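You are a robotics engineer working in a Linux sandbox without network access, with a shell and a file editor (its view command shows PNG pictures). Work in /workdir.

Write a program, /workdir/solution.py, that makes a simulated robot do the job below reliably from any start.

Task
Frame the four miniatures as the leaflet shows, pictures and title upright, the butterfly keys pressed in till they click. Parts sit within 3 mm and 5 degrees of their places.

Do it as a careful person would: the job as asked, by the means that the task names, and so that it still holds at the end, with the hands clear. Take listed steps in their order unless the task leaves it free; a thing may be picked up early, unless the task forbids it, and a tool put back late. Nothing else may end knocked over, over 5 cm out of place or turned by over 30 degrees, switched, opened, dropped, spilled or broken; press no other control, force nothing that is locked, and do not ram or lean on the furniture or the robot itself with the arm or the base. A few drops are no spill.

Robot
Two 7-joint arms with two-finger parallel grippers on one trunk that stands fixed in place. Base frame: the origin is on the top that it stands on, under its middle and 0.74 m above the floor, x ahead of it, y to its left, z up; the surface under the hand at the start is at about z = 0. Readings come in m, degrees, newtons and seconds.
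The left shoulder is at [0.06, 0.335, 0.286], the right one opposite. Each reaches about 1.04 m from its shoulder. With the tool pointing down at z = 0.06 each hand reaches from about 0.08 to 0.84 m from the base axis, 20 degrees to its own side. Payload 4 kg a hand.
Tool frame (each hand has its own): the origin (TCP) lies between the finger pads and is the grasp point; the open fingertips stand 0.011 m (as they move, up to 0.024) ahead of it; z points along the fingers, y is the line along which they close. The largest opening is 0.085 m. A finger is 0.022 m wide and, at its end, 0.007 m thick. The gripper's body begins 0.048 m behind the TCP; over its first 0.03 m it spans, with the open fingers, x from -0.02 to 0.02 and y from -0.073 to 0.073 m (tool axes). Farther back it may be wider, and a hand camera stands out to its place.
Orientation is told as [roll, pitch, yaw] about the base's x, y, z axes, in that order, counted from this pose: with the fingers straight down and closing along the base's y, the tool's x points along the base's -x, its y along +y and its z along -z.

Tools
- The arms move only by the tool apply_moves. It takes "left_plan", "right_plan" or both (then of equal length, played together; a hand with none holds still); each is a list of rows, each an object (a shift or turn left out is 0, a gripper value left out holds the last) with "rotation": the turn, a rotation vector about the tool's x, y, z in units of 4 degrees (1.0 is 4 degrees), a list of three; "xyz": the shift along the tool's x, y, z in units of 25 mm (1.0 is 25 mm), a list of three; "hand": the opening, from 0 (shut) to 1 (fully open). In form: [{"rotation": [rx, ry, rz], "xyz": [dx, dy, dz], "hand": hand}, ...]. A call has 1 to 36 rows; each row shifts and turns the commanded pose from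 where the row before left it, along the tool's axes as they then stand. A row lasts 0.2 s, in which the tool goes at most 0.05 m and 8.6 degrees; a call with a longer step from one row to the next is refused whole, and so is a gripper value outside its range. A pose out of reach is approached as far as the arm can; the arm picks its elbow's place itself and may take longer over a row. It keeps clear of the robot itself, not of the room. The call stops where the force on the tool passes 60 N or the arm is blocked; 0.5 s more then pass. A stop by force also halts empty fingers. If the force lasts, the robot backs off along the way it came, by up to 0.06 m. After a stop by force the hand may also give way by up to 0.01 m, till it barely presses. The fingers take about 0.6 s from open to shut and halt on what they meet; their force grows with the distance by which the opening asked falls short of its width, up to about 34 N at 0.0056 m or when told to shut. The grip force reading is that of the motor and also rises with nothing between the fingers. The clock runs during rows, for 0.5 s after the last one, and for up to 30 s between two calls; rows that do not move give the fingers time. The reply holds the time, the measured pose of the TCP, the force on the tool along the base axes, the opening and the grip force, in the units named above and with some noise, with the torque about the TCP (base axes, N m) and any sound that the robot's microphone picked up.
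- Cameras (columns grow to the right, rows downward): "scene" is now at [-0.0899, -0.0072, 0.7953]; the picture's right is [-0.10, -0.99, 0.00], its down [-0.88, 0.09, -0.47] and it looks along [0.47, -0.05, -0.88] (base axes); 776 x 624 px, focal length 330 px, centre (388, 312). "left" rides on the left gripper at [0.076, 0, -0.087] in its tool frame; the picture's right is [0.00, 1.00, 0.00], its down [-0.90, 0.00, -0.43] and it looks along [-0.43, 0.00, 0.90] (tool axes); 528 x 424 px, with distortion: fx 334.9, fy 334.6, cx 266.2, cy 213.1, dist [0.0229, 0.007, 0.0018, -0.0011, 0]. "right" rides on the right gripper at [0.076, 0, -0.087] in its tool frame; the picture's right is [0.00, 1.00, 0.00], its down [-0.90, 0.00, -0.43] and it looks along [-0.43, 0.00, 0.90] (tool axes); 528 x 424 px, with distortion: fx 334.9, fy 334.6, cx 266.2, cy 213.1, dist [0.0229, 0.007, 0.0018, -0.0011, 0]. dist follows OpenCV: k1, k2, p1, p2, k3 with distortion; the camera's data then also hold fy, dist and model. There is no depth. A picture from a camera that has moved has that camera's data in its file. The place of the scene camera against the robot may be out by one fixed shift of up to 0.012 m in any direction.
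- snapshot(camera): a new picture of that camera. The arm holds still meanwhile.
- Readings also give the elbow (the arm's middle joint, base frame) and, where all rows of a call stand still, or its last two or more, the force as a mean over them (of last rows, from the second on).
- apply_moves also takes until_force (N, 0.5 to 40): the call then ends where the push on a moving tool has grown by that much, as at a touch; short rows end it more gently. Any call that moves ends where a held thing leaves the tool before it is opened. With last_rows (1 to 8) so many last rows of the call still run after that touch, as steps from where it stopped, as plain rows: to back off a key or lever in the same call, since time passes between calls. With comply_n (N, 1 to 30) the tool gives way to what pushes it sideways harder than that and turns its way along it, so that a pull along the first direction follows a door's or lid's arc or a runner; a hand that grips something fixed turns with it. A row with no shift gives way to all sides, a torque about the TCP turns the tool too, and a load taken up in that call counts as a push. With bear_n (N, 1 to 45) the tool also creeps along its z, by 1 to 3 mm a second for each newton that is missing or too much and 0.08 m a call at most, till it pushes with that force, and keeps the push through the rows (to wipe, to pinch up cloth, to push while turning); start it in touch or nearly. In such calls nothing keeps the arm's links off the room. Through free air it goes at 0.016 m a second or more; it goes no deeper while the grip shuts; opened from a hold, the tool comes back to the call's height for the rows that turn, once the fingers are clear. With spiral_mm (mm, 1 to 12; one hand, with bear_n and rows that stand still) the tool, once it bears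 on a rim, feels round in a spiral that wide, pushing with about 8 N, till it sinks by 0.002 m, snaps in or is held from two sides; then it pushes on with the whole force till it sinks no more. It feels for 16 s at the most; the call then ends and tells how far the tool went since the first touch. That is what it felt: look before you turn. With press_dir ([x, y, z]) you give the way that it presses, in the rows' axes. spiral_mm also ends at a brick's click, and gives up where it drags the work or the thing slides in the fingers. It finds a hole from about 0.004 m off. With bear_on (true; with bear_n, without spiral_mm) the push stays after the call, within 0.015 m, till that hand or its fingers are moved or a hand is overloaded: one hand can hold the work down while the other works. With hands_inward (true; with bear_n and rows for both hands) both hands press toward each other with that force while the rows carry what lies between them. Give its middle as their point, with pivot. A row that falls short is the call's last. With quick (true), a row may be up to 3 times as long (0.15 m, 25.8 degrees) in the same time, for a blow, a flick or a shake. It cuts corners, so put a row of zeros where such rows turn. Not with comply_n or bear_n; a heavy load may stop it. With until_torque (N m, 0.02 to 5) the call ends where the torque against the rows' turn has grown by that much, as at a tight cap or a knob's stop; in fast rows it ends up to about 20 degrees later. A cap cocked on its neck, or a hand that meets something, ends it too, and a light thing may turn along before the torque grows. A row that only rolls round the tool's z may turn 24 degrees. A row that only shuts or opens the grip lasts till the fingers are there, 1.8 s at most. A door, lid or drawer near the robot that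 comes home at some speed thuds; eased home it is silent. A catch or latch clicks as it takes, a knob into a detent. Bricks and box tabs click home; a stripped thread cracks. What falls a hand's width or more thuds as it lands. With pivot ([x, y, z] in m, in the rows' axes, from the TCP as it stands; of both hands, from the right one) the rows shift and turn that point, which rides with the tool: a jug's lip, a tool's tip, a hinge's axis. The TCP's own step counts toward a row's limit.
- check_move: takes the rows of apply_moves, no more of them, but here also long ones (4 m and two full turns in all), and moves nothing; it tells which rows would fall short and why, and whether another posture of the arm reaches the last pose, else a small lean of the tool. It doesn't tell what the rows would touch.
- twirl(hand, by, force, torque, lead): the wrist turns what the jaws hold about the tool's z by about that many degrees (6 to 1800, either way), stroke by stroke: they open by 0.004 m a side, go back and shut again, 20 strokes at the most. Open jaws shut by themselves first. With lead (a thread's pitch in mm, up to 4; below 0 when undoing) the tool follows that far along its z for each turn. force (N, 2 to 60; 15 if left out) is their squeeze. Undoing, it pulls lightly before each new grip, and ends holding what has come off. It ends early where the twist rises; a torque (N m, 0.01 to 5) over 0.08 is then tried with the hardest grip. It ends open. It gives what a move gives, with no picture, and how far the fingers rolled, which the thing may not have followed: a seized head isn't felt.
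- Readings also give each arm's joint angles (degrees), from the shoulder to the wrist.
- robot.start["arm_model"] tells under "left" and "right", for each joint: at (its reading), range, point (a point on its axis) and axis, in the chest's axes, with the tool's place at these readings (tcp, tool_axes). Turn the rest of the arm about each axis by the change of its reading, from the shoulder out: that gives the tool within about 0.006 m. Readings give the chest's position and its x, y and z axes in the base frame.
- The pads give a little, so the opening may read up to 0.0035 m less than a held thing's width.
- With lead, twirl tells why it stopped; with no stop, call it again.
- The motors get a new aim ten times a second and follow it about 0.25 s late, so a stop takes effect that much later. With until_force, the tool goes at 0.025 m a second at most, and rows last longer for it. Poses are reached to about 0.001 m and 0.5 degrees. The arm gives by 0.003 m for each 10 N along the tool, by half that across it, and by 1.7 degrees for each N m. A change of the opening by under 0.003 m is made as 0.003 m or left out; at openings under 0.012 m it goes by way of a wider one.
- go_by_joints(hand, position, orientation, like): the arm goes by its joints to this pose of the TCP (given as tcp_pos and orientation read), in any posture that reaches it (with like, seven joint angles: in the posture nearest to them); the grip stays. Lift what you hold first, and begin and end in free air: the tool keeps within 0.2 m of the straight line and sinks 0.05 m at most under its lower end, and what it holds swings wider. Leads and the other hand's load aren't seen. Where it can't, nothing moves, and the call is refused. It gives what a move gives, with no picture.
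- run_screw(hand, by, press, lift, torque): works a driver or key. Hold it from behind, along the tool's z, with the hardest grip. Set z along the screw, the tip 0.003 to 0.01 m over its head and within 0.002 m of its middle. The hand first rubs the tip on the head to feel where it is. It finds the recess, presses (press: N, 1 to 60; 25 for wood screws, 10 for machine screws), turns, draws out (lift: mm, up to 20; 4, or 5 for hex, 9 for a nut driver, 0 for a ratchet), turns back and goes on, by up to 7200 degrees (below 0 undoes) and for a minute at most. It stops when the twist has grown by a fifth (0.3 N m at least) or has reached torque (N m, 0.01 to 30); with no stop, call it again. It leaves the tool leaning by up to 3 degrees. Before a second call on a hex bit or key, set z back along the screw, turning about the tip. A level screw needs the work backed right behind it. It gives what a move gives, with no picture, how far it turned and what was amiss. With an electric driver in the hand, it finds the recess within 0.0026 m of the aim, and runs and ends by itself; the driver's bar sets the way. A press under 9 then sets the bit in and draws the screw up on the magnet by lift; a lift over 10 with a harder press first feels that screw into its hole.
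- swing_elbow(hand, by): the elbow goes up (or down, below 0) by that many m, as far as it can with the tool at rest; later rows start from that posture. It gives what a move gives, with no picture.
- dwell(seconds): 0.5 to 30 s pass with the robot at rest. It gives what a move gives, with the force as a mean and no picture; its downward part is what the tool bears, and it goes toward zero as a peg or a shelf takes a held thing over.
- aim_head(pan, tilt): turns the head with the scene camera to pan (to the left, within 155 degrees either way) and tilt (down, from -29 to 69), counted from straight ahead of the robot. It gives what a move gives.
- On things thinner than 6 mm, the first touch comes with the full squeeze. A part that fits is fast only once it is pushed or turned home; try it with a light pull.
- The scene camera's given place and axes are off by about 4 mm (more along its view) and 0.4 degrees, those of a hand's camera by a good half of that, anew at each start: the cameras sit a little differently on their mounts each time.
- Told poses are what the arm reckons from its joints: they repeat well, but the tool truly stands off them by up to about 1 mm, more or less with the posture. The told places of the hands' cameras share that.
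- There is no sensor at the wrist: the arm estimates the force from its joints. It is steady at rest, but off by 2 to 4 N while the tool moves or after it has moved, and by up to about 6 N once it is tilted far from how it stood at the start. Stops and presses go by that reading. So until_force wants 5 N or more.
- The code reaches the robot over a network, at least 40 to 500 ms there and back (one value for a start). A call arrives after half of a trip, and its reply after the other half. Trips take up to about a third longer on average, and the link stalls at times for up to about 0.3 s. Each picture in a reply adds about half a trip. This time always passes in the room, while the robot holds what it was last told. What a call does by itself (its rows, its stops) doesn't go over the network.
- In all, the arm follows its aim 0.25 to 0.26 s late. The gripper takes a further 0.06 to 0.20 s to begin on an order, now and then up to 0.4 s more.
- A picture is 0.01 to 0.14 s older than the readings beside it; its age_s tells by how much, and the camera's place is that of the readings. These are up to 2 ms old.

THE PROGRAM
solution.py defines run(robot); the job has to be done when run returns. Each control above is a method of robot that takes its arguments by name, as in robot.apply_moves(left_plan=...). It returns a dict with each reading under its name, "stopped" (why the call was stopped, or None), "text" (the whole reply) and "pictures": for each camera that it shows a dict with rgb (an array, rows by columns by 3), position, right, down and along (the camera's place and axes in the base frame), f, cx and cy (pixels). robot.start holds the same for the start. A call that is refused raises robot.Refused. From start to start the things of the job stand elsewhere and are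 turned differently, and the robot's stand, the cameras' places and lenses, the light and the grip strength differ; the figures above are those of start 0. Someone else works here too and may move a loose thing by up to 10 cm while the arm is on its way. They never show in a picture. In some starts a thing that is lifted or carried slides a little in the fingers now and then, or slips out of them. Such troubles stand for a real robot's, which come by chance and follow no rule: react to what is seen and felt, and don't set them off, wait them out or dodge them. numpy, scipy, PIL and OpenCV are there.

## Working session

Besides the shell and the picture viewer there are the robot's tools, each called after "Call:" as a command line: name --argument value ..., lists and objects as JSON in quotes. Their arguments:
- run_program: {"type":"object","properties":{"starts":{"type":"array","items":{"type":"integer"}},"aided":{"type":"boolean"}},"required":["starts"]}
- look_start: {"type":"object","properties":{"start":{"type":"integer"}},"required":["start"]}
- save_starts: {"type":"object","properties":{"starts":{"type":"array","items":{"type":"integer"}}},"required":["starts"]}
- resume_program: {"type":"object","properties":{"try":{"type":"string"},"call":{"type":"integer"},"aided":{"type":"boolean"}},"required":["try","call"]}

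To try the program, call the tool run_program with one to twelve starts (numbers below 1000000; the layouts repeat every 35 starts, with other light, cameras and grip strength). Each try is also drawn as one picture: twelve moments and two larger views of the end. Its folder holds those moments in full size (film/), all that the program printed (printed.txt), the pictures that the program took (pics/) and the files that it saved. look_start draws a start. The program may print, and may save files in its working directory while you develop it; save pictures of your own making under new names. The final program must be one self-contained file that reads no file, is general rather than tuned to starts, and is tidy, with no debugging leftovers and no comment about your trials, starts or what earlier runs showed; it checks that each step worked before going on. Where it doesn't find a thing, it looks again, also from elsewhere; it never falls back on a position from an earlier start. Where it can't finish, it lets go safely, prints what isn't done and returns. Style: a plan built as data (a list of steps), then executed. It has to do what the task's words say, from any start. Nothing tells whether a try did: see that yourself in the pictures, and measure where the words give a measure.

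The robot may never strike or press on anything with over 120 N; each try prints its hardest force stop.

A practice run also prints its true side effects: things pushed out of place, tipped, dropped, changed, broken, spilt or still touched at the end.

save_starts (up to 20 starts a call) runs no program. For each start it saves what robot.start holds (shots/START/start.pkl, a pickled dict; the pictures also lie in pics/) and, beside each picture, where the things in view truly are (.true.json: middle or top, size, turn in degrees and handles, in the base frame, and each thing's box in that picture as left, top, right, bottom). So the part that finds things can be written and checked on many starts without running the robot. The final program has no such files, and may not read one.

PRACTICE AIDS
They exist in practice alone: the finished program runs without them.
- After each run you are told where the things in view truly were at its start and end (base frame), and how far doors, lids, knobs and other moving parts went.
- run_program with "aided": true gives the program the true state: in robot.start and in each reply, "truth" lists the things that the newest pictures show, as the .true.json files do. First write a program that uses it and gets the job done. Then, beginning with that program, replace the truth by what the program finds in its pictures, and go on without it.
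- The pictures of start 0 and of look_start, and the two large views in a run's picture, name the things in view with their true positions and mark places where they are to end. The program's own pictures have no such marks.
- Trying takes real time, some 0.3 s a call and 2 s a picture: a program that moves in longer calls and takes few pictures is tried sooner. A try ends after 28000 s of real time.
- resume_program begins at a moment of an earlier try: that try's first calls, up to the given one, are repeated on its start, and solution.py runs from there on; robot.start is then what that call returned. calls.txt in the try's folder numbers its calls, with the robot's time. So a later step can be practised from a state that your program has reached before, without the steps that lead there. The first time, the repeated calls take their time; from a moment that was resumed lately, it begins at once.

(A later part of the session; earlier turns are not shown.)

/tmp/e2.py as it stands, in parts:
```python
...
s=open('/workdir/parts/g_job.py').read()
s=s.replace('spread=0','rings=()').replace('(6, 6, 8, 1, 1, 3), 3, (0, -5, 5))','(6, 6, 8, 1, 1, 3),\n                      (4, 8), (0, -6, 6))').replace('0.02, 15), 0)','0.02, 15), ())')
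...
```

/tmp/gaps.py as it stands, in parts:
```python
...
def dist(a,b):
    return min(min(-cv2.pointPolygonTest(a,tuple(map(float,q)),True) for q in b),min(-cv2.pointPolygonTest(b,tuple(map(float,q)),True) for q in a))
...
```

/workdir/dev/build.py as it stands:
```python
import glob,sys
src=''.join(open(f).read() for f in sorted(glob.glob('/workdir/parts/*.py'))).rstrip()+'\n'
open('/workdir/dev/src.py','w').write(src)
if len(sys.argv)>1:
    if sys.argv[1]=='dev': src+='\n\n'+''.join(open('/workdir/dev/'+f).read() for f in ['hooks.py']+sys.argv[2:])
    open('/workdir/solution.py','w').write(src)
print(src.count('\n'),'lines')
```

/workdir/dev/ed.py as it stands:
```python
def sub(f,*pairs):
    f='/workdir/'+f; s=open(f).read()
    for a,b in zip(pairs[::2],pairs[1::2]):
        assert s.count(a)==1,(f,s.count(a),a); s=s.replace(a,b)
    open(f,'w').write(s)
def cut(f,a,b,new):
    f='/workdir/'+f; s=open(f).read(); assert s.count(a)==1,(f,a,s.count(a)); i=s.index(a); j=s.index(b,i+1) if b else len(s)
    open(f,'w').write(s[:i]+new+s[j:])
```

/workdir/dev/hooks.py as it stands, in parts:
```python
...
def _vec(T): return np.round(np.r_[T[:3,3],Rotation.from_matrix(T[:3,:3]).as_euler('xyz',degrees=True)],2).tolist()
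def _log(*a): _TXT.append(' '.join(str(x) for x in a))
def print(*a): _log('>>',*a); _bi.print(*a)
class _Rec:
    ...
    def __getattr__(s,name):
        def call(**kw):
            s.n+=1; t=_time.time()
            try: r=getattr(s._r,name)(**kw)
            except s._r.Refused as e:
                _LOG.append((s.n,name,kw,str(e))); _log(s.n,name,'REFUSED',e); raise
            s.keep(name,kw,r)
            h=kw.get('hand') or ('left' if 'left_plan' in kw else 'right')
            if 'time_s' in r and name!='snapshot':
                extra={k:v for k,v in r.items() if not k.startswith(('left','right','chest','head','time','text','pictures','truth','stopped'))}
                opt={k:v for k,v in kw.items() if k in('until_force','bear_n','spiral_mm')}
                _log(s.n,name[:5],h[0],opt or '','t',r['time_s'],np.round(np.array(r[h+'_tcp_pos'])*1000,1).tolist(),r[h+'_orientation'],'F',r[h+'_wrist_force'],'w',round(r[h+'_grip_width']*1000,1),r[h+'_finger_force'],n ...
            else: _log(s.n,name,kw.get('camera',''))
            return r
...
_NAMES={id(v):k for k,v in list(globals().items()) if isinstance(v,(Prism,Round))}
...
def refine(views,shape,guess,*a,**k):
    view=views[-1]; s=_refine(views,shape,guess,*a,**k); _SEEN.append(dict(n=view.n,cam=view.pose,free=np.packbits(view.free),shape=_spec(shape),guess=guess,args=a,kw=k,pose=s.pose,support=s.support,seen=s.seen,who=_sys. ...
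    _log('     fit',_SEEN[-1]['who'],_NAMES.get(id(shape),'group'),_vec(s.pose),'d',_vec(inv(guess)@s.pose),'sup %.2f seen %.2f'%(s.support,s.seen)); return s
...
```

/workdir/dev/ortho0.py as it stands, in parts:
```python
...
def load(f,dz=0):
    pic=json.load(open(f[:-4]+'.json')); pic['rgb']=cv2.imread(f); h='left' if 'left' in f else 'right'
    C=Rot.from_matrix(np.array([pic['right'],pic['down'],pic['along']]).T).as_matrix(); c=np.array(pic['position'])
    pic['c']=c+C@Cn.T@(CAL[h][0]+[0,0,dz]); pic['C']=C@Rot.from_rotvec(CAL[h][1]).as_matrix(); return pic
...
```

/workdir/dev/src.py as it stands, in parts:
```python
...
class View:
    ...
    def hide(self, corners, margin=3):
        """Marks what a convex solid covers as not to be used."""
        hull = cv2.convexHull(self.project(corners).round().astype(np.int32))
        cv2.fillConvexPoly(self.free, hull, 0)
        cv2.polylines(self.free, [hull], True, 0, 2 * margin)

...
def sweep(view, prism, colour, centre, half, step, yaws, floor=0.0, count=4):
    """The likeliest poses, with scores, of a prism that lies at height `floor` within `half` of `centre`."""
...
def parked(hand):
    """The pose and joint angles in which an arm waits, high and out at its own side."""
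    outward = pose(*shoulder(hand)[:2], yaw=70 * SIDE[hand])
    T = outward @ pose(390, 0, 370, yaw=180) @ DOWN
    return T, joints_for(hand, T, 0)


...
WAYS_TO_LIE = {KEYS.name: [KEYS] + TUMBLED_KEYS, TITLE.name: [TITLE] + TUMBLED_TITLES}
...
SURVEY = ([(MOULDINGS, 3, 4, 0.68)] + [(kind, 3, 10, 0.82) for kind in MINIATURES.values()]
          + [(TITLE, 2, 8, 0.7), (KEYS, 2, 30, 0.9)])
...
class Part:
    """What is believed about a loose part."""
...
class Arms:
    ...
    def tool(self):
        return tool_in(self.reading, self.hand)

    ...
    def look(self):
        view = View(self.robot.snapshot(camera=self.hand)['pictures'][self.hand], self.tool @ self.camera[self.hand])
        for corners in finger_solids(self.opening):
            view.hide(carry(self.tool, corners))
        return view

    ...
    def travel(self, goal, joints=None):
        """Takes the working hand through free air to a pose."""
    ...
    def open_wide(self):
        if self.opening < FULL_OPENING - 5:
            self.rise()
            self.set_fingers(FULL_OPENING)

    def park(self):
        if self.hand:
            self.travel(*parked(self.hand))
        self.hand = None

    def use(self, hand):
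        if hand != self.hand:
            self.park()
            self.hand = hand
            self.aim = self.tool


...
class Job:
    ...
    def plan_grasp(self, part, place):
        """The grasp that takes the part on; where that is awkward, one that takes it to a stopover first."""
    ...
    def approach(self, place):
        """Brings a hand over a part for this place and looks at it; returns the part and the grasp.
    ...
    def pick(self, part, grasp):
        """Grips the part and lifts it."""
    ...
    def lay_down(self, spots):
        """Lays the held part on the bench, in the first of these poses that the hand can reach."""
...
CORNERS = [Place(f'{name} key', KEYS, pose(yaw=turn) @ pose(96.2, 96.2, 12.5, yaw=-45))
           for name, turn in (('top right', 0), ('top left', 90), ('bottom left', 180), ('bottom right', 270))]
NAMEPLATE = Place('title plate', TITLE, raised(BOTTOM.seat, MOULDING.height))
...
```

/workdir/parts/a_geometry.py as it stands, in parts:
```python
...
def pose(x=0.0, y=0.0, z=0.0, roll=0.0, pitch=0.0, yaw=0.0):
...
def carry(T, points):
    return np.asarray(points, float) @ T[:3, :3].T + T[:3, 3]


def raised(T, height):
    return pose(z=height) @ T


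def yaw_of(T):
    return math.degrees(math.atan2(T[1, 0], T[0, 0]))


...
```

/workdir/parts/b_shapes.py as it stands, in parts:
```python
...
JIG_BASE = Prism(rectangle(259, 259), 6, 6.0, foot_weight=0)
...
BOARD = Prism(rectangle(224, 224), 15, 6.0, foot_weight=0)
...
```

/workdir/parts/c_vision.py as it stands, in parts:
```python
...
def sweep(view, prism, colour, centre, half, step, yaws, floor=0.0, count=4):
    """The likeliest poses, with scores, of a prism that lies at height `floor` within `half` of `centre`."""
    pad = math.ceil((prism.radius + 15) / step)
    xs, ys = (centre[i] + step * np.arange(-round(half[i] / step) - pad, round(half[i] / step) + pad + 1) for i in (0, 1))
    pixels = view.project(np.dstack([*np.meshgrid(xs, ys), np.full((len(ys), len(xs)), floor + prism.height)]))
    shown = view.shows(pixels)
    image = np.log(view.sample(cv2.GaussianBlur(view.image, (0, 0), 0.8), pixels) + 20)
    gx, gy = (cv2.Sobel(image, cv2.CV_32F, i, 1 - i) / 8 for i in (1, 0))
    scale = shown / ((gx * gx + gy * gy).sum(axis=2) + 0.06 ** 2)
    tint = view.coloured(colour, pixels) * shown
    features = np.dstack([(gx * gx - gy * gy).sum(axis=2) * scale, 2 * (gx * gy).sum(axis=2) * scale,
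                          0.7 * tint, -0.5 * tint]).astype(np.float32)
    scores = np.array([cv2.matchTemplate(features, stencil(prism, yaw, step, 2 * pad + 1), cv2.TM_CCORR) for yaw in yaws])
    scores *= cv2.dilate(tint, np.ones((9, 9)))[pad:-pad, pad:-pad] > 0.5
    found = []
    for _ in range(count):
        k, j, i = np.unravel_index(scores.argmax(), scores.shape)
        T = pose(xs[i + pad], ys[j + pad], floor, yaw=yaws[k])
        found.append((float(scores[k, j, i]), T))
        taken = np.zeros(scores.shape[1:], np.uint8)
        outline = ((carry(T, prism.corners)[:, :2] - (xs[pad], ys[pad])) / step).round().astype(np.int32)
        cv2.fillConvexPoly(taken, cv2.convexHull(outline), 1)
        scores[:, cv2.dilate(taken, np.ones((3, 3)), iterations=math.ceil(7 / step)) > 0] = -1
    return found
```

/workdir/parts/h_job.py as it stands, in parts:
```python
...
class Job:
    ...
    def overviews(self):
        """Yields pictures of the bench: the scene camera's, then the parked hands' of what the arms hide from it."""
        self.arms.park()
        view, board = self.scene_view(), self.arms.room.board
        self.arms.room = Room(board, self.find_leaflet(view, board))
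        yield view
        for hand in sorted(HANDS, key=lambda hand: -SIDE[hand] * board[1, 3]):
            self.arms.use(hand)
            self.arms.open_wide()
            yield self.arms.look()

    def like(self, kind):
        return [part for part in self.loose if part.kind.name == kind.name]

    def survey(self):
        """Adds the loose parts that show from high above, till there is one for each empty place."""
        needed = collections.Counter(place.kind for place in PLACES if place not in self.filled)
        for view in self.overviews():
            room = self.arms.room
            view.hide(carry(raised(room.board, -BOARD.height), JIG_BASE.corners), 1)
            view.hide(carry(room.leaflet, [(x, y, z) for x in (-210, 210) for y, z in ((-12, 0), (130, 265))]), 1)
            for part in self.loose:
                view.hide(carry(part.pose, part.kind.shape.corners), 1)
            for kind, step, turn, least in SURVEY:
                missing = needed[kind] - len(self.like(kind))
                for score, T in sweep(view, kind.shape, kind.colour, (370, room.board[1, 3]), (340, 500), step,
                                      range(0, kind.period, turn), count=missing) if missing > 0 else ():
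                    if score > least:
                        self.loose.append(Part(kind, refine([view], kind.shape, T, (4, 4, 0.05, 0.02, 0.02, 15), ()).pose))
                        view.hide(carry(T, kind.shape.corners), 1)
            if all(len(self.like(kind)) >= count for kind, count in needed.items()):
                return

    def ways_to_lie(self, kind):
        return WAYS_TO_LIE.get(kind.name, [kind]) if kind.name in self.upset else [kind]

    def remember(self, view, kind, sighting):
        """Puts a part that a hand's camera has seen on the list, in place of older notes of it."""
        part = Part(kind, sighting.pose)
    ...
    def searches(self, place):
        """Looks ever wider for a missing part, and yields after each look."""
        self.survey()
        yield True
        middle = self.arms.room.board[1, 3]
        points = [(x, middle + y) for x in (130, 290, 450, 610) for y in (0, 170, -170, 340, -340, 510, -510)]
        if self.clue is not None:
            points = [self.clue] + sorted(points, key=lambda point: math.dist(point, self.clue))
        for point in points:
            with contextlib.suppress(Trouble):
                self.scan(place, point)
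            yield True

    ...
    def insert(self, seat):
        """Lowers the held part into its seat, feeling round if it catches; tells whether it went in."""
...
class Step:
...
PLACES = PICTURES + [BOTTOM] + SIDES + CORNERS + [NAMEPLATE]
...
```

```bash
cd /workdir; python3 - <<'E'
import sys; sys.path.insert(0,'dev')
from ed import *
cut('parts/h_job.py','    def like(self, kind):','    def ways_to_lie(','''    def like(self, kind):
        return [part for part in self.loose if part.kind.name == kind.name]

    def missing(self, kind):
        return max(0, sum(place.kind is kind and place not in self.filled for place in PLACES) - len(self.like(kind)))

    def list_parts(self, view):
        """Adds the missing parts that show in an overview to the list of loose parts."""
        room = self.arms.room
        view.hide(carry(raised(room.board, -BOARD.height), JIG_BASE.corners), 1)
        view.hide(carry(room.leaflet, [(x, y, z) for x in (-210, 210) for y, z in ((-12, 0), (130, 265))]), 1)
        for part in self.loose:
            view.hide(carry(part.pose, part.kind.shape.corners), 1)
        for kind, step, turn, least in SURVEY:
            for score, T in sweep(view, kind.shape, kind.colour, (370, room.board[1, 3]), (340, 500), step,
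                                  range(0, kind.period, turn), count=self.missing(kind)) if self.missing(kind) else ():
                if score > least:
                    self.loose.append(Part(kind, refine([view], kind.shape, T, (4, 4, 0.05, 0.02, 0.02, 15), ()).pose))
                    view.hide(carry(T, kind.shape.corners), 1)

    def survey(self):
        for view in self.overviews():
            self.list_parts(view)
            if not any(self.missing(place.kind) for place in PLACES):
                return

''')
sub('parts/h_job.py',
"""            self.arms.open_wide()
            yield self.arms.look()
""","""            self.arms.open_wide()
            self.arms.travel(*parked(hand))
            yield self.arms.look()
""",
"""        self.survey()
        yield True
""","""        for view in self.overviews():
            self.list_parts(view)
            yield True
""")
sub('dev/hooks.py',"            s.n+=1; t=_time.time()\n","            s.n+=1; t=_time.time()\n            if s.n>800: raise RuntimeError('too many calls')\n")
E
cat > dev/x_survey.py <<'E'
# dev: only the survey, compared with the truth
def _report(job):
    job.arms.park()
    tr={}
    for n,nm,kw,r in _LOG:
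        if isinstance(r,dict):
            for t in r.get('truth',[]): tr[(t['name'],tuple(t['centre']))]=t
    out=[]
    parts=list(job.loose)
    for (name,c),t in tr.items():
        if any(w in name for w in('mini','mould','key','plate')):
            P=np.array(c[:2])*1000; near=[p for p in parts if math.dist(p.pose[:2,3],P)<25 and p.kind.name.split()[-1] in name]
            if near:
                p=near[0]; parts.remove(p); e=math.dist(p.pose[:2,3],P); per=p.kind.period
                a=abs((yaw_of(p.pose)-t['yaw']-(45 if 'key' in name else 0)+per/2)%per-per/2)
                if e>7 or a>(25 if 'key' in name else 8): out.append('OFF %s %s %.0fmm %.0fdeg'%(name,P,e,a))
            else: out.append('MISSED %s %s'%(name,P))
    out+=['FALSE %s %s'%(p.kind.name,p.pose[:2,3].round()) for p in parts]
    _bi.print(len(job.loose),'parts;',out)
PLAN=PLAN[:4]+[Step('report',_report)]
E
python3 dev/build.py dev x_survey.py; python3 /tmp/spot_test.py 2 010_start1 010_start4 010_start6 011_start1 2>&1 | tail -30 > /tmp/spot2.txt &
sleep 1; echo started
```

```text
1667 lines
started
```

Call:
run_program --starts '[11,13,14,15,16,17,18,19,0,2,5,7]' --aided true

```text
start 11: the program ran to its end; ended at 84 s after 22 calls; force stops 0; side effects: none; picture: runs/012_start11/film.png
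truly, at the start (base frame, m): green miniature painting middle [0.194, -0.092, 0.006], turned 174.0 degrees; yellow miniature painting middle [0.501, -0.469, 0.006], turned 79.0 degrees; red miniature painting middle [0.408, -0.569, 0.006], turned 149.0 degrees; blue miniature painting middle [0.479, -0.031, 0.006], turned -161.0 degrees; pinned moulding middle [0.191, -0.674, 0.016], turned -176.0 degrees; moulding middle [0.223, 0.037, 0.011], turned 177.0 degrees; moulding middle [0.21, -0.45, 0.011], turned -180.0 degrees; moulding middle [0.132, 0.147, 0.011], turned 25.0 degrees; title plate middle [0.466, -0.682, 0.005], turned 165.0 degrees; butterfly key middle [0.317, -0.114, 0.007], turned -16.0 degrees; butterfly key middle [0.404, 0.082, 0.007], turned 57.0 degrees; butterfly key middle [0.162, -0.018, 0.007], turned 5.0 degrees; butterfly key middle [0.359, -0.049, 0.007], turned 166.0 degrees; leaflet middle [0.657, -0.243, 0.133], turned -89.0 degrees; sketchbook middle [0.355, -0.825, 0.009], turned -95.0 degrees; masking tape roll middle [0.675, -0.84, 0.012], turned -90.0 degrees
truly, at the end (base frame, m): green miniature painting middle [0.194, -0.092, 0.006], turned 174.0 degrees; yellow miniature painting middle [0.501, -0.469, 0.006], turned 79.0 degrees; red miniature painting middle [0.408, -0.569, 0.006], turned 149.0 degrees; blue miniature painting middle [0.479, -0.031, 0.006], turned -161.0 degrees; pinned moulding middle [0.191, -0.674, 0.016], turned -176.0 degrees; moulding middle [0.223, 0.037, 0.011], turned 177.0 degrees; moulding middle [0.21, -0.45, 0.011], turned -180.0 degrees; moulding middle [0.132, 0.147, 0.011], turned 25.0 degrees; title plate middle [0.466, -0.682, 0.005], turned 165.0 degrees; butterfly key middle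 [0.317, -0.114, 0.007], turned -16.0 degrees; butterfly key middle [0.404, 0.082, 0.007], turned 57.0 degrees; butterfly key middle [0.162, -0.018, 0.007], turned 5.0 degrees; butterfly key middle [0.359, -0.049, 0.007], turned 166.0 degrees; sketchbook middle [0.355, -0.825, 0.009], turned -95.0 degrees
13 parts; ['OFF title plate [ 466. -682.] 9mm 1deg']
The miniatures are framed.
calls 22 sim 84.1 real 102

start 13: the program ran to its end; ended at 81 s after 22 calls; force stops 0; side effects: none; picture: runs/012_start13/film.png
truly, at the start (base frame, m): green miniature painting middle [0.32, -0.075, 0.006], turned -87.0 degrees; yellow miniature painting middle [0.234, -0.437, 0.006], turned 78.0 degrees; red miniature painting middle [0.499, -0.46, 0.006], turned 138.0 degrees; blue miniature painting middle [0.499, -0.089, 0.006], turned -8.0 degrees; pinned moulding middle [0.179, -0.663, 0.016], turned -166.0 degrees; moulding middle [0.401, 0.055, 0.011], turned 11.0 degrees; moulding middle [0.193, -0.52, 0.011], turned 174.0 degrees; moulding middle [0.441, 0.16, 0.011], turned -5.0 degrees; title plate middle [0.464, -0.583, 0.005], turned -114.0 degrees; butterfly key middle [0.155, -0.154, 0.007], turned -146.0 degrees; butterfly key middle [0.155, -0.062, 0.007], turned -145.0 degrees; butterfly key middle [0.561, -0.018, 0.007], turned 8.0 degrees; butterfly key middle [0.137, -0.009, 0.007], turned 105.0 degrees; sketchbook middle [0.355, -0.825, 0.009], turned -95.0 degrees; frame back middle [0.345, -0.27, 0.015], turned -90.0 degrees; leaflet middle [0.666, -0.311, 0.133], turned -89.0 degrees
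truly, at the end (base frame, m): green miniature painting middle [0.32, -0.075, 0.006], turned -87.0 degrees; yellow miniature painting middle [0.234, -0.437, 0.006], turned 78.0 degrees; red miniature painting middle [0.499, -0.46, 0.006], turned 138.0 degrees; blue miniature painting middle [0.499, -0.089, 0.006], turned -8.0 degrees; pinned moulding middle [0.179, -0.663, 0.016], turned -166.0 degrees; moulding middle [0.401, 0.055, 0.011], turned 11.0 degrees; moulding middle [0.193, -0.52, 0.011], turned 174.0 degrees; moulding middle [0.441, 0.16, 0.011], turned -5.0 degrees; title plate middle [0.464, -0.583, 0.005], turned -114.0 degrees; butterfly key middle [0.155, -0.154, 0.007], turned -146.0 degrees; butterfly key middle [0.155, -0.062, 0.007], turned -145.0 degrees; butterfly key middle [0.561, -0.018, 0.007], turned 8.0 degrees; butterfly key middle [0.137, -0.009, 0.007], turned 105.0 degrees; sketchbook middle [0.355, -0.825, 0.009], turned -95.0 degrees
13 parts; ['OFF moulding [441. 160.] 7mm 1deg', 'OFF title plate [ 464. -583.] 15mm 1deg']
The miniatures are framed.
calls 22 sim 81.3 real 95

start 14: the program ran to its end; ended at 68 s after 19 calls; force stops 0; side effects: none; picture: runs/012_start14/film.png
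truly, at the start (base frame, m): green miniature painting middle [0.141, 0.095, 0.006], turned -99.0 degrees; yellow miniature painting middle [0.48, -0.276, 0.006], turned -133.0 degrees; red miniature painting middle [0.288, -0.312, 0.006], turned 162.0 degrees; blue miniature painting middle [0.503, 0.104, 0.006], turned -140.0 degrees; pinned moulding middle [0.327, -0.494, 0.016], turned 7.0 degrees; moulding middle [0.411, 0.186, 0.011], turned 4.0 degrees; moulding middle [0.298, -0.387, 0.011], turned -5.0 degrees; moulding middle [0.246, 0.349, 0.011], turned 160.0 degrees; title plate middle [0.594, -0.38, 0.005], turned 146.0 degrees; butterfly key middle [0.521, -0.175, 0.007], turned 155.0 degrees; butterfly key middle [0.195, -0.032, 0.007], turned -78.0 degrees; butterfly key middle [0.258, -0.224, 0.007], turned 156.0 degrees; butterfly key middle [0.217, 0.186, 0.007], turned -94.0 degrees; leaflet middle [0.669, -0.07, 0.133], turned -90.0 degrees; frame back middle [0.345, -0.07, 0.015], turned -90.0 degrees
truly, at the end (base frame, m): green miniature painting middle [0.141, 0.095, 0.006], turned -99.0 degrees; yellow miniature painting middle [0.48, -0.276, 0.006], turned -133.0 degrees; red miniature painting middle [0.288, -0.312, 0.006], turned 162.0 degrees; blue miniature painting middle [0.503, 0.104, 0.006], turned -140.0 degrees; pinned moulding middle [0.327, -0.494, 0.016], turned 7.0 degrees; moulding middle [0.411, 0.186, 0.011], turned 4.0 degrees; moulding middle [0.298, -0.387, 0.011], turned -5.0 degrees; moulding middle [0.246, 0.349, 0.011], turned 160.0 degrees; title plate middle [0.594, -0.38, 0.005], turned 146.0 degrees; butterfly key middle [0.521, -0.175, 0.007], turned 155.0 degrees; butterfly key middle [0.195, -0.032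, 0.007], turned -78.0 degrees; butterfly key middle [0.258, -0.224, 0.007], turned 156.0 degrees; butterfly key middle [0.217, 0.186, 0.007], turned -94.0 degrees; sketchbook middle [0.355, -0.625, 0.009], turned -95.0 degrees; shut pencil case middle [0.365, 0.485, 0.017], turned -82.0 degrees
13 parts; []
The miniatures are framed.
calls 19 sim 67.8 real 81

start 15: the program ran to its end; ended at 66 s after 19 calls; force stops 0; side effects: none; picture: runs/012_start15/film.png
truly, at the start (base frame, m): green miniature painting middle [0.174, 0.042, 0.006], turned 54.0 degrees; yellow miniature painting middle [0.449, -0.073, 0.006], turned 31.0 degrees; red miniature painting middle [0.345, -0.084, 0.006], turned 87.0 degrees; blue miniature painting middle [0.506, 0.306, 0.006], turned 52.0 degrees; pinned moulding middle [0.352, -0.293, 0.016], turned 0.0 degrees; moulding middle [0.381, 0.421, 0.011], turned -3.0 degrees; moulding middle [0.306, -0.189, 0.011], turned -10.0 degrees; moulding middle [0.288, 0.556, 0.011], turned -22.0 degrees; title plate middle [0.566, -0.187, 0.005], turned -59.0 degrees; butterfly key middle [0.185, 0.329, 0.007], turned -84.0 degrees; butterfly key middle [0.165, 0.151, 0.007], turned 124.0 degrees; butterfly key middle [0.492, 0.017, 0.007], turned -81.0 degrees; butterfly key middle [0.344, 0.352, 0.007], turned -80.0 degrees; frame back middle [0.345, 0.13, 0.015], turned -90.0 degrees; shut pencil case middle [0.365, 0.685, 0.017], turned -82.0 degrees; leaflet middle [0.667, 0.125, 0.133], turned -92.0 degrees
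truly, at the end (base frame, m): green miniature painting middle [0.174, 0.042, 0.006], turned 54.0 degrees; yellow miniature painting middle [0.449, -0.073, 0.006], turned 31.0 degrees; red miniature painting middle [0.345, -0.084, 0.006], turned 87.0 degrees; blue miniature painting middle [0.506, 0.306, 0.006], turned 52.0 degrees; pinned moulding middle [0.352, -0.293, 0.016], turned 0.0 degrees; moulding middle [0.381, 0.421, 0.011], turned -3.0 degrees; moulding middle [0.306, -0.189, 0.011], turned -10.0 degrees; moulding middle [0.288, 0.556, 0.011], turned -22.0 degrees; title plate middle [0.566, -0.187, 0.005], turned -59.0 degrees; butterfly key middle [0.185, 0.329, 0.007], turned -84.0 degrees; butterfly key middle [0.165, 0.151, 0.007], turned 124.0 degrees; butterfly key middle [0.492, 0.017, 0.007], turned -81.0 degrees; butterfly key middle [0.344, 0.352, 0.007], turned -80.0 degrees; shut pencil case middle [0.365, 0.685, 0.017], turned -82.0 degrees; sketchbook middle [0.355, -0.765, 0.009], turned -85.0 degrees
13 parts; []
The miniatures are framed.
calls 19 sim 65.4 real 85

start 16: the program ran to its end; ended at 69 s after 21 calls; force stops 0; side effects: none; picture: runs/012_start16/film.png
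truly, at the start (base frame, m): green miniature painting middle [0.241, 0.394, 0.006], turned -7.0 degrees; yellow miniature painting middle [0.52, 0.3, 0.006], turned -161.0 degrees; red miniature painting middle [0.506, 0.082, 0.006], turned 2.0 degrees; blue miniature painting middle [0.449, 0.517, 0.006], turned 158.0 degrees; pinned moulding middle [0.4, -0.184, 0.016], turned 1.0 degrees; moulding middle [0.078, 0.494, 0.011], turned -172.0 degrees; moulding middle [0.198, -0.059, 0.011], turned 139.0 degrees; moulding middle [0.444, 0.645, 0.011], turned -14.0 degrees; title plate middle [0.534, -0.084, 0.005], turned -77.0 degrees; butterfly key middle [0.513, 0.379, 0.007], turned 75.0 degrees; butterfly key middle [0.122, 0.179, 0.007], turned 161.0 degrees; butterfly key middle [0.147, 0.119, 0.007], turned -138.0 degrees; butterfly key middle [0.351, 0.458, 0.007], turned 44.0 degrees; frame back middle [0.345, 0.23, 0.015], turned -90.0 degrees; leaflet middle [0.669, 0.23, 0.133], turned -90.0 degrees; sketchbook middle [0.355, -0.325, 0.009], turned -95.0 degrees
truly, at the end (base frame, m): green miniature painting middle [0.241, 0.394, 0.006], turned -7.0 degrees; yellow miniature painting middle [0.52, 0.3, 0.006], turned -161.0 degrees; red miniature painting middle [0.506, 0.082, 0.006], turned 2.0 degrees; blue miniature painting middle [0.449, 0.517, 0.006], turned 158.0 degrees; pinned moulding middle [0.4, -0.184, 0.016], turned 1.0 degrees; moulding middle [0.078, 0.494, 0.011], turned -172.0 degrees; moulding middle [0.198, -0.059, 0.011], turned 139.0 degrees; moulding middle [0.444, 0.645, 0.011], turned -14.0 degrees; title plate middle [0.534, -0.084, 0.005], turned -77.0 degrees; butterfly key middle [0.513, 0.379, 0.007], turned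 75.0 degrees; butterfly key middle [0.122, 0.179, 0.007], turned 161.0 degrees; butterfly key middle [0.147, 0.119, 0.007], turned -138.0 degrees; butterfly key middle [0.351, 0.458, 0.007], turned 44.0 degrees; sketchbook middle [0.355, -0.665, 0.009], turned -85.0 degrees; shut pencil case middle [0.365, 0.785, 0.017], turned -82.0 degrees
13 parts; ['MISSED moulding [ 78. 494.]', 'FALSE moulding [448. 612.]']
The miniatures are framed.
calls 21 sim 69.1 real 81

start 17: the program ran to its end; ended at 69 s after 18 calls; force stops 0; side effects: none; picture: runs/012_start17/film.png
truly, at the start (base frame, m): green miniature painting middle [0.126, 0.0, 0.006], turned 133.0 degrees; yellow miniature painting middle [0.296, -0.285, 0.006], turned -58.0 degrees; red miniature painting middle [0.514, -0.004, 0.006], turned -106.0 degrees; blue miniature painting middle [0.292, 0.38, 0.006], turned 18.0 degrees; pinned moulding middle [0.635, -0.445, 0.016], turned 51.0 degrees; moulding middle [0.391, 0.207, 0.011], turned 25.0 degrees; moulding middle [0.346, -0.422, 0.011], turned 22.0 degrees; moulding middle [0.335, 0.305, 0.011], turned 0.0 degrees; title plate middle [0.397, -0.289, 0.005], turned -115.0 degrees; butterfly key middle [0.322, 0.099, 0.007], turned 26.0 degrees; butterfly key middle [0.244, 0.095, 0.007], turned 133.0 degrees; butterfly key middle [0.117, 0.179, 0.007], turned -162.0 degrees; butterfly key middle [0.403, 0.111, 0.007], turned 178.0 degrees; frame back middle [0.345, -0.07, 0.015], turned -90.0 degrees; leaflet middle [0.671, -0.064, 0.133], turned -90.0 degrees; shut pencil case middle [0.365, 0.485, 0.017], turned -82.0 degrees
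truly, at the end (base frame, m): green miniature painting middle [0.126, 0.0, 0.006], turned 133.0 degrees; yellow miniature painting middle [0.296, -0.285, 0.006], turned -58.0 degrees; red miniature painting middle [0.514, -0.004, 0.006], turned -106.0 degrees; blue miniature painting middle [0.292, 0.38, 0.006], turned 18.0 degrees; pinned moulding middle [0.635, -0.445, 0.016], turned 51.0 degrees; moulding middle [0.391, 0.207, 0.011], turned 25.0 degrees; moulding middle [0.346, -0.422, 0.011], turned 22.0 degrees; moulding middle [0.335, 0.305, 0.011], turned 0.0 degrees; title plate middle [0.397, -0.289, 0.005], turned -115.0 degrees; butterfly key middle [0.322, 0.099, 0.007], turned 26.0 degrees; butterfly key middle [0.244, 0.095, 0.007], turned 133.0 degrees; butterfly key middle [0.117, 0.179, 0.007], turned -162.0 degrees; butterfly key middle [0.403, 0.111, 0.007], turned 178.0 degrees; sketchbook middle [0.355, -0.625, 0.009], turned -95.0 degrees; shut pencil case middle [0.365, 0.485, 0.017], turned -82.0 degrees
13 parts; ['OFF pinned moulding [ 635. -445.] 15mm 0deg']
The miniatures are framed.
calls 18 sim 68.4 real 85

start 18: the program ran to its end; ended at 81 s after 24 calls; force stops 0; side effects: none; picture: runs/012_start18/film.png
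truly, at the start (base frame, m): green miniature painting middle [0.574, 0.217, 0.006], turned -107.0 degrees; yellow miniature painting middle [0.513, -0.016, 0.006], turned 21.0 degrees; red miniature painting middle [0.526, -0.384, 0.006], turned -135.0 degrees; blue miniature painting middle [0.479, 0.168, 0.006], turned -87.0 degrees; pinned moulding middle [0.207, -0.444, 0.016], turned -7.0 degrees; moulding middle [0.332, 0.231, 0.011], turned 0.0 degrees; moulding middle [0.437, -0.257, 0.011], turned -157.0 degrees; moulding middle [0.295, 0.387, 0.011], turned -177.0 degrees; title plate middle [0.18, -0.154, 0.005], turned 96.0 degrees; butterfly key middle [0.317, 0.095, 0.007], turned -151.0 degrees; butterfly key middle [0.346, 0.16, 0.007], turned 36.0 degrees; butterfly key middle [0.438, 0.078, 0.007], turned -3.0 degrees; frame back middle [0.345, -0.07, 0.015], turned -90.0 degrees; leaflet middle [0.669, -0.07, 0.133], turned -90.0 degrees; shut pencil case middle [0.365, 0.485, 0.017], turned -82.0 degrees; brush tin middle [0.688, 0.517, 0.101], turned -90.0 degrees
truly, at the end (base frame, m): green miniature painting middle [0.574, 0.217, 0.006], turned -107.0 degrees; yellow miniature painting middle [0.513, -0.016, 0.006], turned 21.0 degrees; red miniature painting middle [0.526, -0.384, 0.006], turned -135.0 degrees; blue miniature painting middle [0.479, 0.168, 0.006], turned -87.0 degrees; pinned moulding middle [0.207, -0.444, 0.016], turned -7.0 degrees; moulding middle [0.332, 0.231, 0.011], turned 0.0 degrees; moulding middle [0.437, -0.257, 0.011], turned -157.0 degrees; moulding middle [0.295, 0.387, 0.011], turned -177.0 degrees; title plate middle [0.18, -0.154, 0.005], turned 96.0 degrees; butterfly key middle [0.317, 0.095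, 0.007], turned -151.0 degrees; butterfly key middle [0.346, 0.16, 0.007], turned 36.0 degrees; butterfly key middle [0.438, 0.078, 0.007], turned -3.0 degrees; sketchbook middle [0.355, -0.625, 0.009], turned -95.0 degrees; shut pencil case middle [0.365, 0.485, 0.017], turned -82.0 degrees
12 parts; ['MISSED butterfly key [83.  3.]']
The miniatures are framed.
calls 24 sim 80.4 real 100

start 19: the program ran to its end; ended at 66 s after 18 calls; force stops 0; side effects: none; picture: runs/012_start19/film.png
truly, at the start (base frame, m): green miniature painting middle [0.378, 0.146, 0.006], turned 157.0 degrees; yellow miniature painting middle [0.198, -0.271, 0.006], turned -1.0 degrees; red miniature painting middle [0.498, -0.281, 0.006], turned -48.0 degrees; blue miniature painting middle [0.483, 0.2, 0.006], turned 102.0 degrees; pinned moulding middle [0.347, -0.345, 0.016], turned 111.0 degrees; moulding middle [0.269, 0.247, 0.011], turned 2.0 degrees; moulding middle [0.602, -0.461, 0.011], turned 103.0 degrees; moulding middle [0.338, 0.325, 0.011], turned -9.0 degrees; title plate middle [0.505, -0.044, 0.005], turned 124.0 degrees; butterfly key middle [0.211, 0.19, 0.007], turned -153.0 degrees; butterfly key middle [0.483, 0.128, 0.007], turned 28.0 degrees; butterfly key middle [0.112, 0.222, 0.007], turned -48.0 degrees; butterfly key middle [0.279, 0.13, 0.007], turned -3.0 degrees; frame back middle [0.345, -0.07, 0.015], turned -90.0 degrees; leaflet middle [0.669, -0.07, 0.133], turned -90.0 degrees; shut pencil case middle [0.365, 0.485, 0.017], turned -82.0 degrees
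truly, at the end (base frame, m): green miniature painting middle [0.378, 0.146, 0.006], turned 157.0 degrees; yellow miniature painting middle [0.198, -0.271, 0.006], turned -1.0 degrees; red miniature painting middle [0.498, -0.281, 0.006], turned -48.0 degrees; blue miniature painting middle [0.483, 0.2, 0.006], turned 102.0 degrees; pinned moulding middle [0.347, -0.345, 0.016], turned 111.0 degrees; moulding middle [0.269, 0.247, 0.011], turned 2.0 degrees; moulding middle [0.602, -0.461, 0.011], turned 103.0 degrees; moulding middle [0.338, 0.325, 0.011], turned -9.0 degrees; title plate middle [0.505, -0.044, 0.005], turned 124.0 degrees; butterfly key middle [0.211, 0.19, 0.007], turned -153.0 degrees; butterfly key middle [0.483, 0.128, 0.007], turned 28.0 degrees; butterfly key middle [0.112, 0.222, 0.007], turned -48.0 degrees; butterfly key middle [0.279, 0.13, 0.007], turned -3.0 degrees; sketchbook middle [0.355, -0.625, 0.009], turned -95.0 degrees; shut pencil case middle [0.365, 0.485, 0.017], turned -82.0 degrees
13 parts; []
The miniatures are framed.
calls 18 sim 65.3 real 81

start 0: the program ran to its end; ended at 68 s after 18 calls; force stops 0; side effects: none; picture: runs/012_start0/film.png
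truly, at the start (base frame, m): green miniature painting middle [0.5, 0.204, 0.006], turned 154.0 degrees; yellow miniature painting middle [0.542, -0.34, 0.006], turned -61.0 degrees; red miniature painting middle [0.27, -0.239, 0.006], turned -54.0 degrees; blue miniature painting middle [0.451, 0.112, 0.006], turned -3.0 degrees; pinned moulding middle [0.285, -0.487, 0.016], turned -1.0 degrees; moulding middle [0.298, 0.22, 0.011], turned -19.0 degrees; moulding middle [0.435, -0.419, 0.011], turned -3.0 degrees; moulding middle [0.243, 0.35, 0.011], turned 165.0 degrees; title plate middle [0.431, -0.284, 0.005], turned 77.0 degrees; butterfly key middle [0.158, -0.1, 0.007], turned 141.0 degrees; butterfly key middle [0.516, 0.008, 0.007], turned -53.0 degrees; butterfly key middle [0.091, 0.067, 0.007], turned 67.0 degrees; butterfly key middle [0.234, 0.103, 0.007], turned 133.0 degrees; leaflet middle [0.672, -0.054, 0.133], turned -90.0 degrees; frame back middle [0.345, -0.07, 0.015], turned -90.0 degrees; shut pencil case middle [0.365, 0.485, 0.017], turned -82.0 degrees
truly, at the end (base frame, m): green miniature painting middle [0.5, 0.204, 0.006], turned 154.0 degrees; yellow miniature painting middle [0.542, -0.34, 0.006], turned -61.0 degrees; red miniature painting middle [0.27, -0.239, 0.006], turned -54.0 degrees; blue miniature painting middle [0.451, 0.112, 0.006], turned -3.0 degrees; pinned moulding middle [0.285, -0.487, 0.016], turned -1.0 degrees; moulding middle [0.298, 0.22, 0.011], turned -19.0 degrees; moulding middle [0.435, -0.419, 0.011], turned -3.0 degrees; moulding middle [0.243, 0.35, 0.011], turned 165.0 degrees; title plate middle [0.431, -0.284, 0.005], turned 77.0 degrees; butterfly key middle [0.158, -0.1, 0.007],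 turned 141.0 degrees; butterfly key middle [0.516, 0.008, 0.007], turned -53.0 degrees; butterfly key middle [0.091, 0.067, 0.007], turned 67.0 degrees; butterfly key middle [0.234, 0.103, 0.007], turned 133.0 degrees; sketchbook middle [0.355, -0.625, 0.009], turned -95.0 degrees; shut pencil case middle [0.365, 0.485, 0.017], turned -82.0 degrees
13 parts; ['OFF pinned moulding [ 285. -487.] 13mm 180deg']
The miniatures are framed.
calls 18 sim 67.4 real 86

start 2: the program ran to its end; ended at 72 s after 18 calls; force stops 0; side effects: none; picture: runs/012_start2/film.png
truly, at the start (base frame, m): green miniature painting middle [0.266, 0.119, 0.006], turned 2.0 degrees; yellow miniature painting middle [0.242, -0.285, 0.006], turned 41.0 degrees; red miniature painting middle [0.68, -0.372, 0.006], turned -46.0 degrees; blue miniature painting middle [0.379, 0.136, 0.006], turned -85.0 degrees; pinned moulding middle [0.334, -0.491, 0.016], turned -6.0 degrees; moulding middle [0.319, 0.241, 0.011], turned -2.0 degrees; moulding middle [0.308, -0.377, 0.011], turned 4.0 degrees; moulding middle [0.282, 0.329, 0.011], turned 11.0 degrees; title plate middle [0.422, -0.281, 0.005], turned 114.0 degrees; butterfly key middle [0.075, 0.154, 0.007], turned 63.0 degrees; butterfly key middle [0.197, 0.065, 0.007], turned -2.0 degrees; butterfly key middle [0.168, 0.124, 0.007], turned 22.0 degrees; butterfly key middle [0.523, 0.15, 0.007], turned -139.0 degrees; frame back middle [0.345, -0.07, 0.015], turned -90.0 degrees; leaflet middle [0.666, -0.064, 0.133], turned -90.0 degrees; shut pencil case middle [0.365, 0.485, 0.017], turned -82.0 degrees
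truly, at the end (base frame, m): green miniature painting middle [0.266, 0.119, 0.006], turned 2.0 degrees; yellow miniature painting middle [0.242, -0.285, 0.006], turned 41.0 degrees; red miniature painting middle [0.68, -0.372, 0.006], turned -46.0 degrees; blue miniature painting middle [0.379, 0.136, 0.006], turned -85.0 degrees; pinned moulding middle [0.334, -0.491, 0.016], turned -6.0 degrees; moulding middle [0.319, 0.241, 0.011], turned -2.0 degrees; moulding middle [0.308, -0.377, 0.011], turned 4.0 degrees; moulding middle [0.282, 0.329, 0.011], turned 11.0 degrees; title plate middle [0.422, -0.281, 0.005], turned 114.0 degrees; butterfly key middle [0.075, 0.154, 0.007], turned 63.0 degrees; butterfly key middle [0.197, 0.065, 0.007], turned -2.0 degrees; butterfly key middle [0.168, 0.124, 0.007], turned 22.0 degrees; butterfly key middle [0.523, 0.15, 0.007], turned -139.0 degrees; sketchbook middle [0.355, -0.625, 0.009], turned -95.0 degrees; shut pencil case middle [0.365, 0.485, 0.017], turned -82.0 degrees
13 parts; []
The miniatures are framed.
calls 18 sim 70.9 real 90

start 5: the program ran to its end; ended at 68 s after 20 calls; force stops 0; side effects: none; picture: runs/012_start5/film.png
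truly, at the start (base frame, m): green miniature painting middle [0.058, 0.121, 0.006], turned 69.0 degrees; yellow miniature painting middle [0.247, -0.314, 0.006], turned -44.0 degrees; red miniature painting middle [0.474, -0.348, 0.006], turned 119.0 degrees; blue miniature painting middle [0.528, 0.198, 0.006], turned 103.0 degrees; pinned moulding middle [0.282, -0.478, 0.016], turned -12.0 degrees; moulding middle [0.281, 0.099, 0.011], turned 7.0 degrees; moulding middle [0.288, -0.389, 0.011], turned 1.0 degrees; moulding middle [0.323, 0.259, 0.011], turned 167.0 degrees; title plate middle [0.416, -0.251, 0.005], turned 159.0 degrees; butterfly key middle [0.295, 0.337, 0.007], turned 113.0 degrees; butterfly key middle [0.14, 0.183, 0.007], turned 31.0 degrees; butterfly key middle [0.507, -0.024, 0.007], turned 166.0 degrees; butterfly key middle [0.395, 0.159, 0.007], turned 79.0 degrees; frame back middle [0.345, -0.07, 0.015], turned -90.0 degrees; leaflet middle [0.667, -0.073, 0.133], turned -90.0 degrees; shut pencil case middle [0.365, 0.485, 0.017], turned -82.0 degrees
truly, at the end (base frame, m): green miniature painting middle [0.058, 0.121, 0.006], turned 69.0 degrees; yellow miniature painting middle [0.247, -0.314, 0.006], turned -44.0 degrees; red miniature painting middle [0.474, -0.348, 0.006], turned 119.0 degrees; blue miniature painting middle [0.528, 0.198, 0.006], turned 103.0 degrees; pinned moulding middle [0.282, -0.478, 0.016], turned -12.0 degrees; moulding middle [0.281, 0.099, 0.011], turned 7.0 degrees; moulding middle [0.288, -0.389, 0.011], turned 1.0 degrees; moulding middle [0.323, 0.259, 0.011], turned 167.0 degrees; title plate middle [0.416, -0.251, 0.005], turned 159.0 degrees; butterfly key middle [0.295, 0.337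, 0.007], turned 113.0 degrees; butterfly key middle [0.14, 0.183, 0.007], turned 31.0 degrees; butterfly key middle [0.507, -0.024, 0.007], turned 166.0 degrees; butterfly key middle [0.395, 0.159, 0.007], turned 79.0 degrees; sketchbook middle [0.355, -0.625, 0.009], turned -95.0 degrees; shut pencil case middle [0.365, 0.485, 0.017], turned -82.0 degrees
13 parts; ['OFF pinned moulding [ 282. -478.] 24mm 180deg']
The miniatures are framed.
calls 20 sim 67.7 real 88

start 7: the program ran to its end; ended at 70 s after 19 calls; force stops 0; side effects: none; picture: runs/012_start7/film.png
truly, at the start (base frame, m): green miniature painting middle [0.517, 0.147, 0.006], turned 39.0 degrees; yellow miniature painting middle [0.433, -0.35, 0.006], turned 92.0 degrees; red miniature painting middle [0.215, -0.237, 0.006], turned 82.0 degrees; blue miniature painting middle [0.131, 0.105, 0.006], turned 110.0 degrees; pinned moulding middle [0.526, -0.315, 0.016], turned -94.0 degrees; moulding middle [0.236, 0.216, 0.011], turned -14.0 degrees; moulding middle [0.265, -0.396, 0.011], turned 4.0 degrees; moulding middle [0.338, 0.31, 0.011], turned 1.0 degrees; title plate middle [0.369, -0.282, 0.005], turned 75.0 degrees; butterfly key middle [0.25, 0.074, 0.007], turned 179.0 degrees; butterfly key middle [0.349, 0.117, 0.007], turned -11.0 degrees; butterfly key middle [0.12, 0.004, 0.007], turned -119.0 degrees; butterfly key middle [0.345, 0.4, 0.007], turned 176.0 degrees; frame back middle [0.345, -0.07, 0.015], turned -90.0 degrees; leaflet middle [0.669, -0.07, 0.133], turned -90.0 degrees; brush tin middle [0.688, 0.517, 0.101], turned -90.0 degrees
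truly, at the end (base frame, m): green miniature painting middle [0.517, 0.147, 0.006], turned 39.0 degrees; yellow miniature painting middle [0.433, -0.35, 0.006], turned 92.0 degrees; red miniature painting middle [0.215, -0.237, 0.006], turned 82.0 degrees; blue miniature painting middle [0.131, 0.105, 0.006], turned 110.0 degrees; pinned moulding middle [0.526, -0.315, 0.016], turned -94.0 degrees; moulding middle [0.236, 0.216, 0.011], turned -14.0 degrees; moulding middle [0.265, -0.396, 0.011], turned 4.0 degrees; moulding middle [0.338, 0.31, 0.011], turned 1.0 degrees; title plate middle [0.369, -0.282, 0.005], turned 75.0 degrees; butterfly key middle [0.25, 0.074, 0.007], turned 179.0 degrees; butterfly key middle [0.349, 0.117, 0.007], turned -11.0 degrees; butterfly key middle [0.12, 0.004, 0.007], turned -119.0 degrees; butterfly key middle [0.345, 0.4, 0.007], turned 176.0 degrees; sketchbook middle [0.355, -0.625, 0.009], turned -95.0 degrees; shut pencil case middle [0.365, 0.485, 0.017], turned -82.0 degrees
13 parts; []
The miniatures are framed.
calls 19 sim 69.3 real 87
```

```bash
cd /workdir; cat /tmp/spot2.txt; python3 - <<'E'
import sys; sys.path.insert(0,'dev')
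from ed import *
sub('parts/c_vision.py',
"""        outline = ((carry(T, prism.corners)[:, :2] - (xs[pad], ys[pad])) / step).round().astype(np.int32)
        cv2.fillConvexPoly(taken, cv2.convexHull(outline), 1)
        scores[:, cv2.dilate(taken, np.ones((3, 3)), iterations=math.ceil(7 / step)) > 0] = -1
""","""        hull = cv2.convexHull(((carry(T, prism.corners)[:, :2] - (xs[pad], ys[pad])) / step).round().astype(np.int32))
        cv2.fillConvexPoly(taken, hull, 1)
        cv2.polylines(taken, [hull], True, 1, round(2 * (prism.half.min() + 4) / step))
        scores[:, taken > 0] = -1
""")
E
cat > dev/x_roll.py <<'E'
# dev: lays a key and the plate on their sides, so that the program has to roll them upright
def _upset(job,place):
    arms=job.arms; kind=place.kind
    part,_=job.approach(place)
    part.kind=replace(WAYS_TO_LIE[kind.name][1],shape=kind.shape)
    grasp=job.plan_grasp(part,place)
    arms.use(grasp.hand); arms.open_wide(); arms.travel(part.pose@grasp.tool@pose(*kind.look),grasp.joints)
    job.check_before_grip=lambda part:None
    try: job.pick(part,grasp)
    finally: del job.check_before_grip
    job.lay_down([grasp.stopover]); job.loose[-1].lost=True
    print('upset',kind.name,_vec(grasp.stopover))
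for _p in (CORNERS[2],NAMEPLATE):
    _i=[s.title for s in PLAN].index('fit the '+_p.name)
    PLAN.insert(_i,Step('upset',_upset,(_p,)))
_ld=Job.lay_down
def _lay(job,spots):
    k=job.arms.load[0]; _ld(job,spots); _log('>> laid',k.name,_NAMES.get(id(k.shape)),k.tumbled,_vec(job.loose[-1].pose),job.loose[-1].lost)
Job.lay_down=_lay
E
python3 dev/build.py dev x_roll.py
```

```text
odd 010_start1 236 butterfly key 1 [421.2 175.1   0.    0.   -0.  140.9] 0.80 truth 180 [0.0, 0.013]
odd 010_start1 248 butterfly key 2 [419.7 141.4   0.    0.    0.   86.3] 0.98 truth 90 [-0.011, 0.023]
odd 010_start1 260 butterfly key 2 [419.8 141.4   0.    0.    0.   86. ] 0.96 truth 90 [-0.011, 0.023]
odd 010_start4 54 yellow miniature 0 [ 388.2 -127.1   20.8    0.6   -0.7   74.4] 0.88 truth 0 [0.019, 0.031]
MISS 010_start6 172 butterfly key [ 440. -165.   35.] 0
FALSE 010_start6 658 title plate 0 [224.  13.   2. -12.  -1.  90.] 0.83 seen 0.88 481
Counter({'views': 34, 'hit': 13, 'miss': 1, 'false': 1}) 104.28877472877502
1667 lines
```

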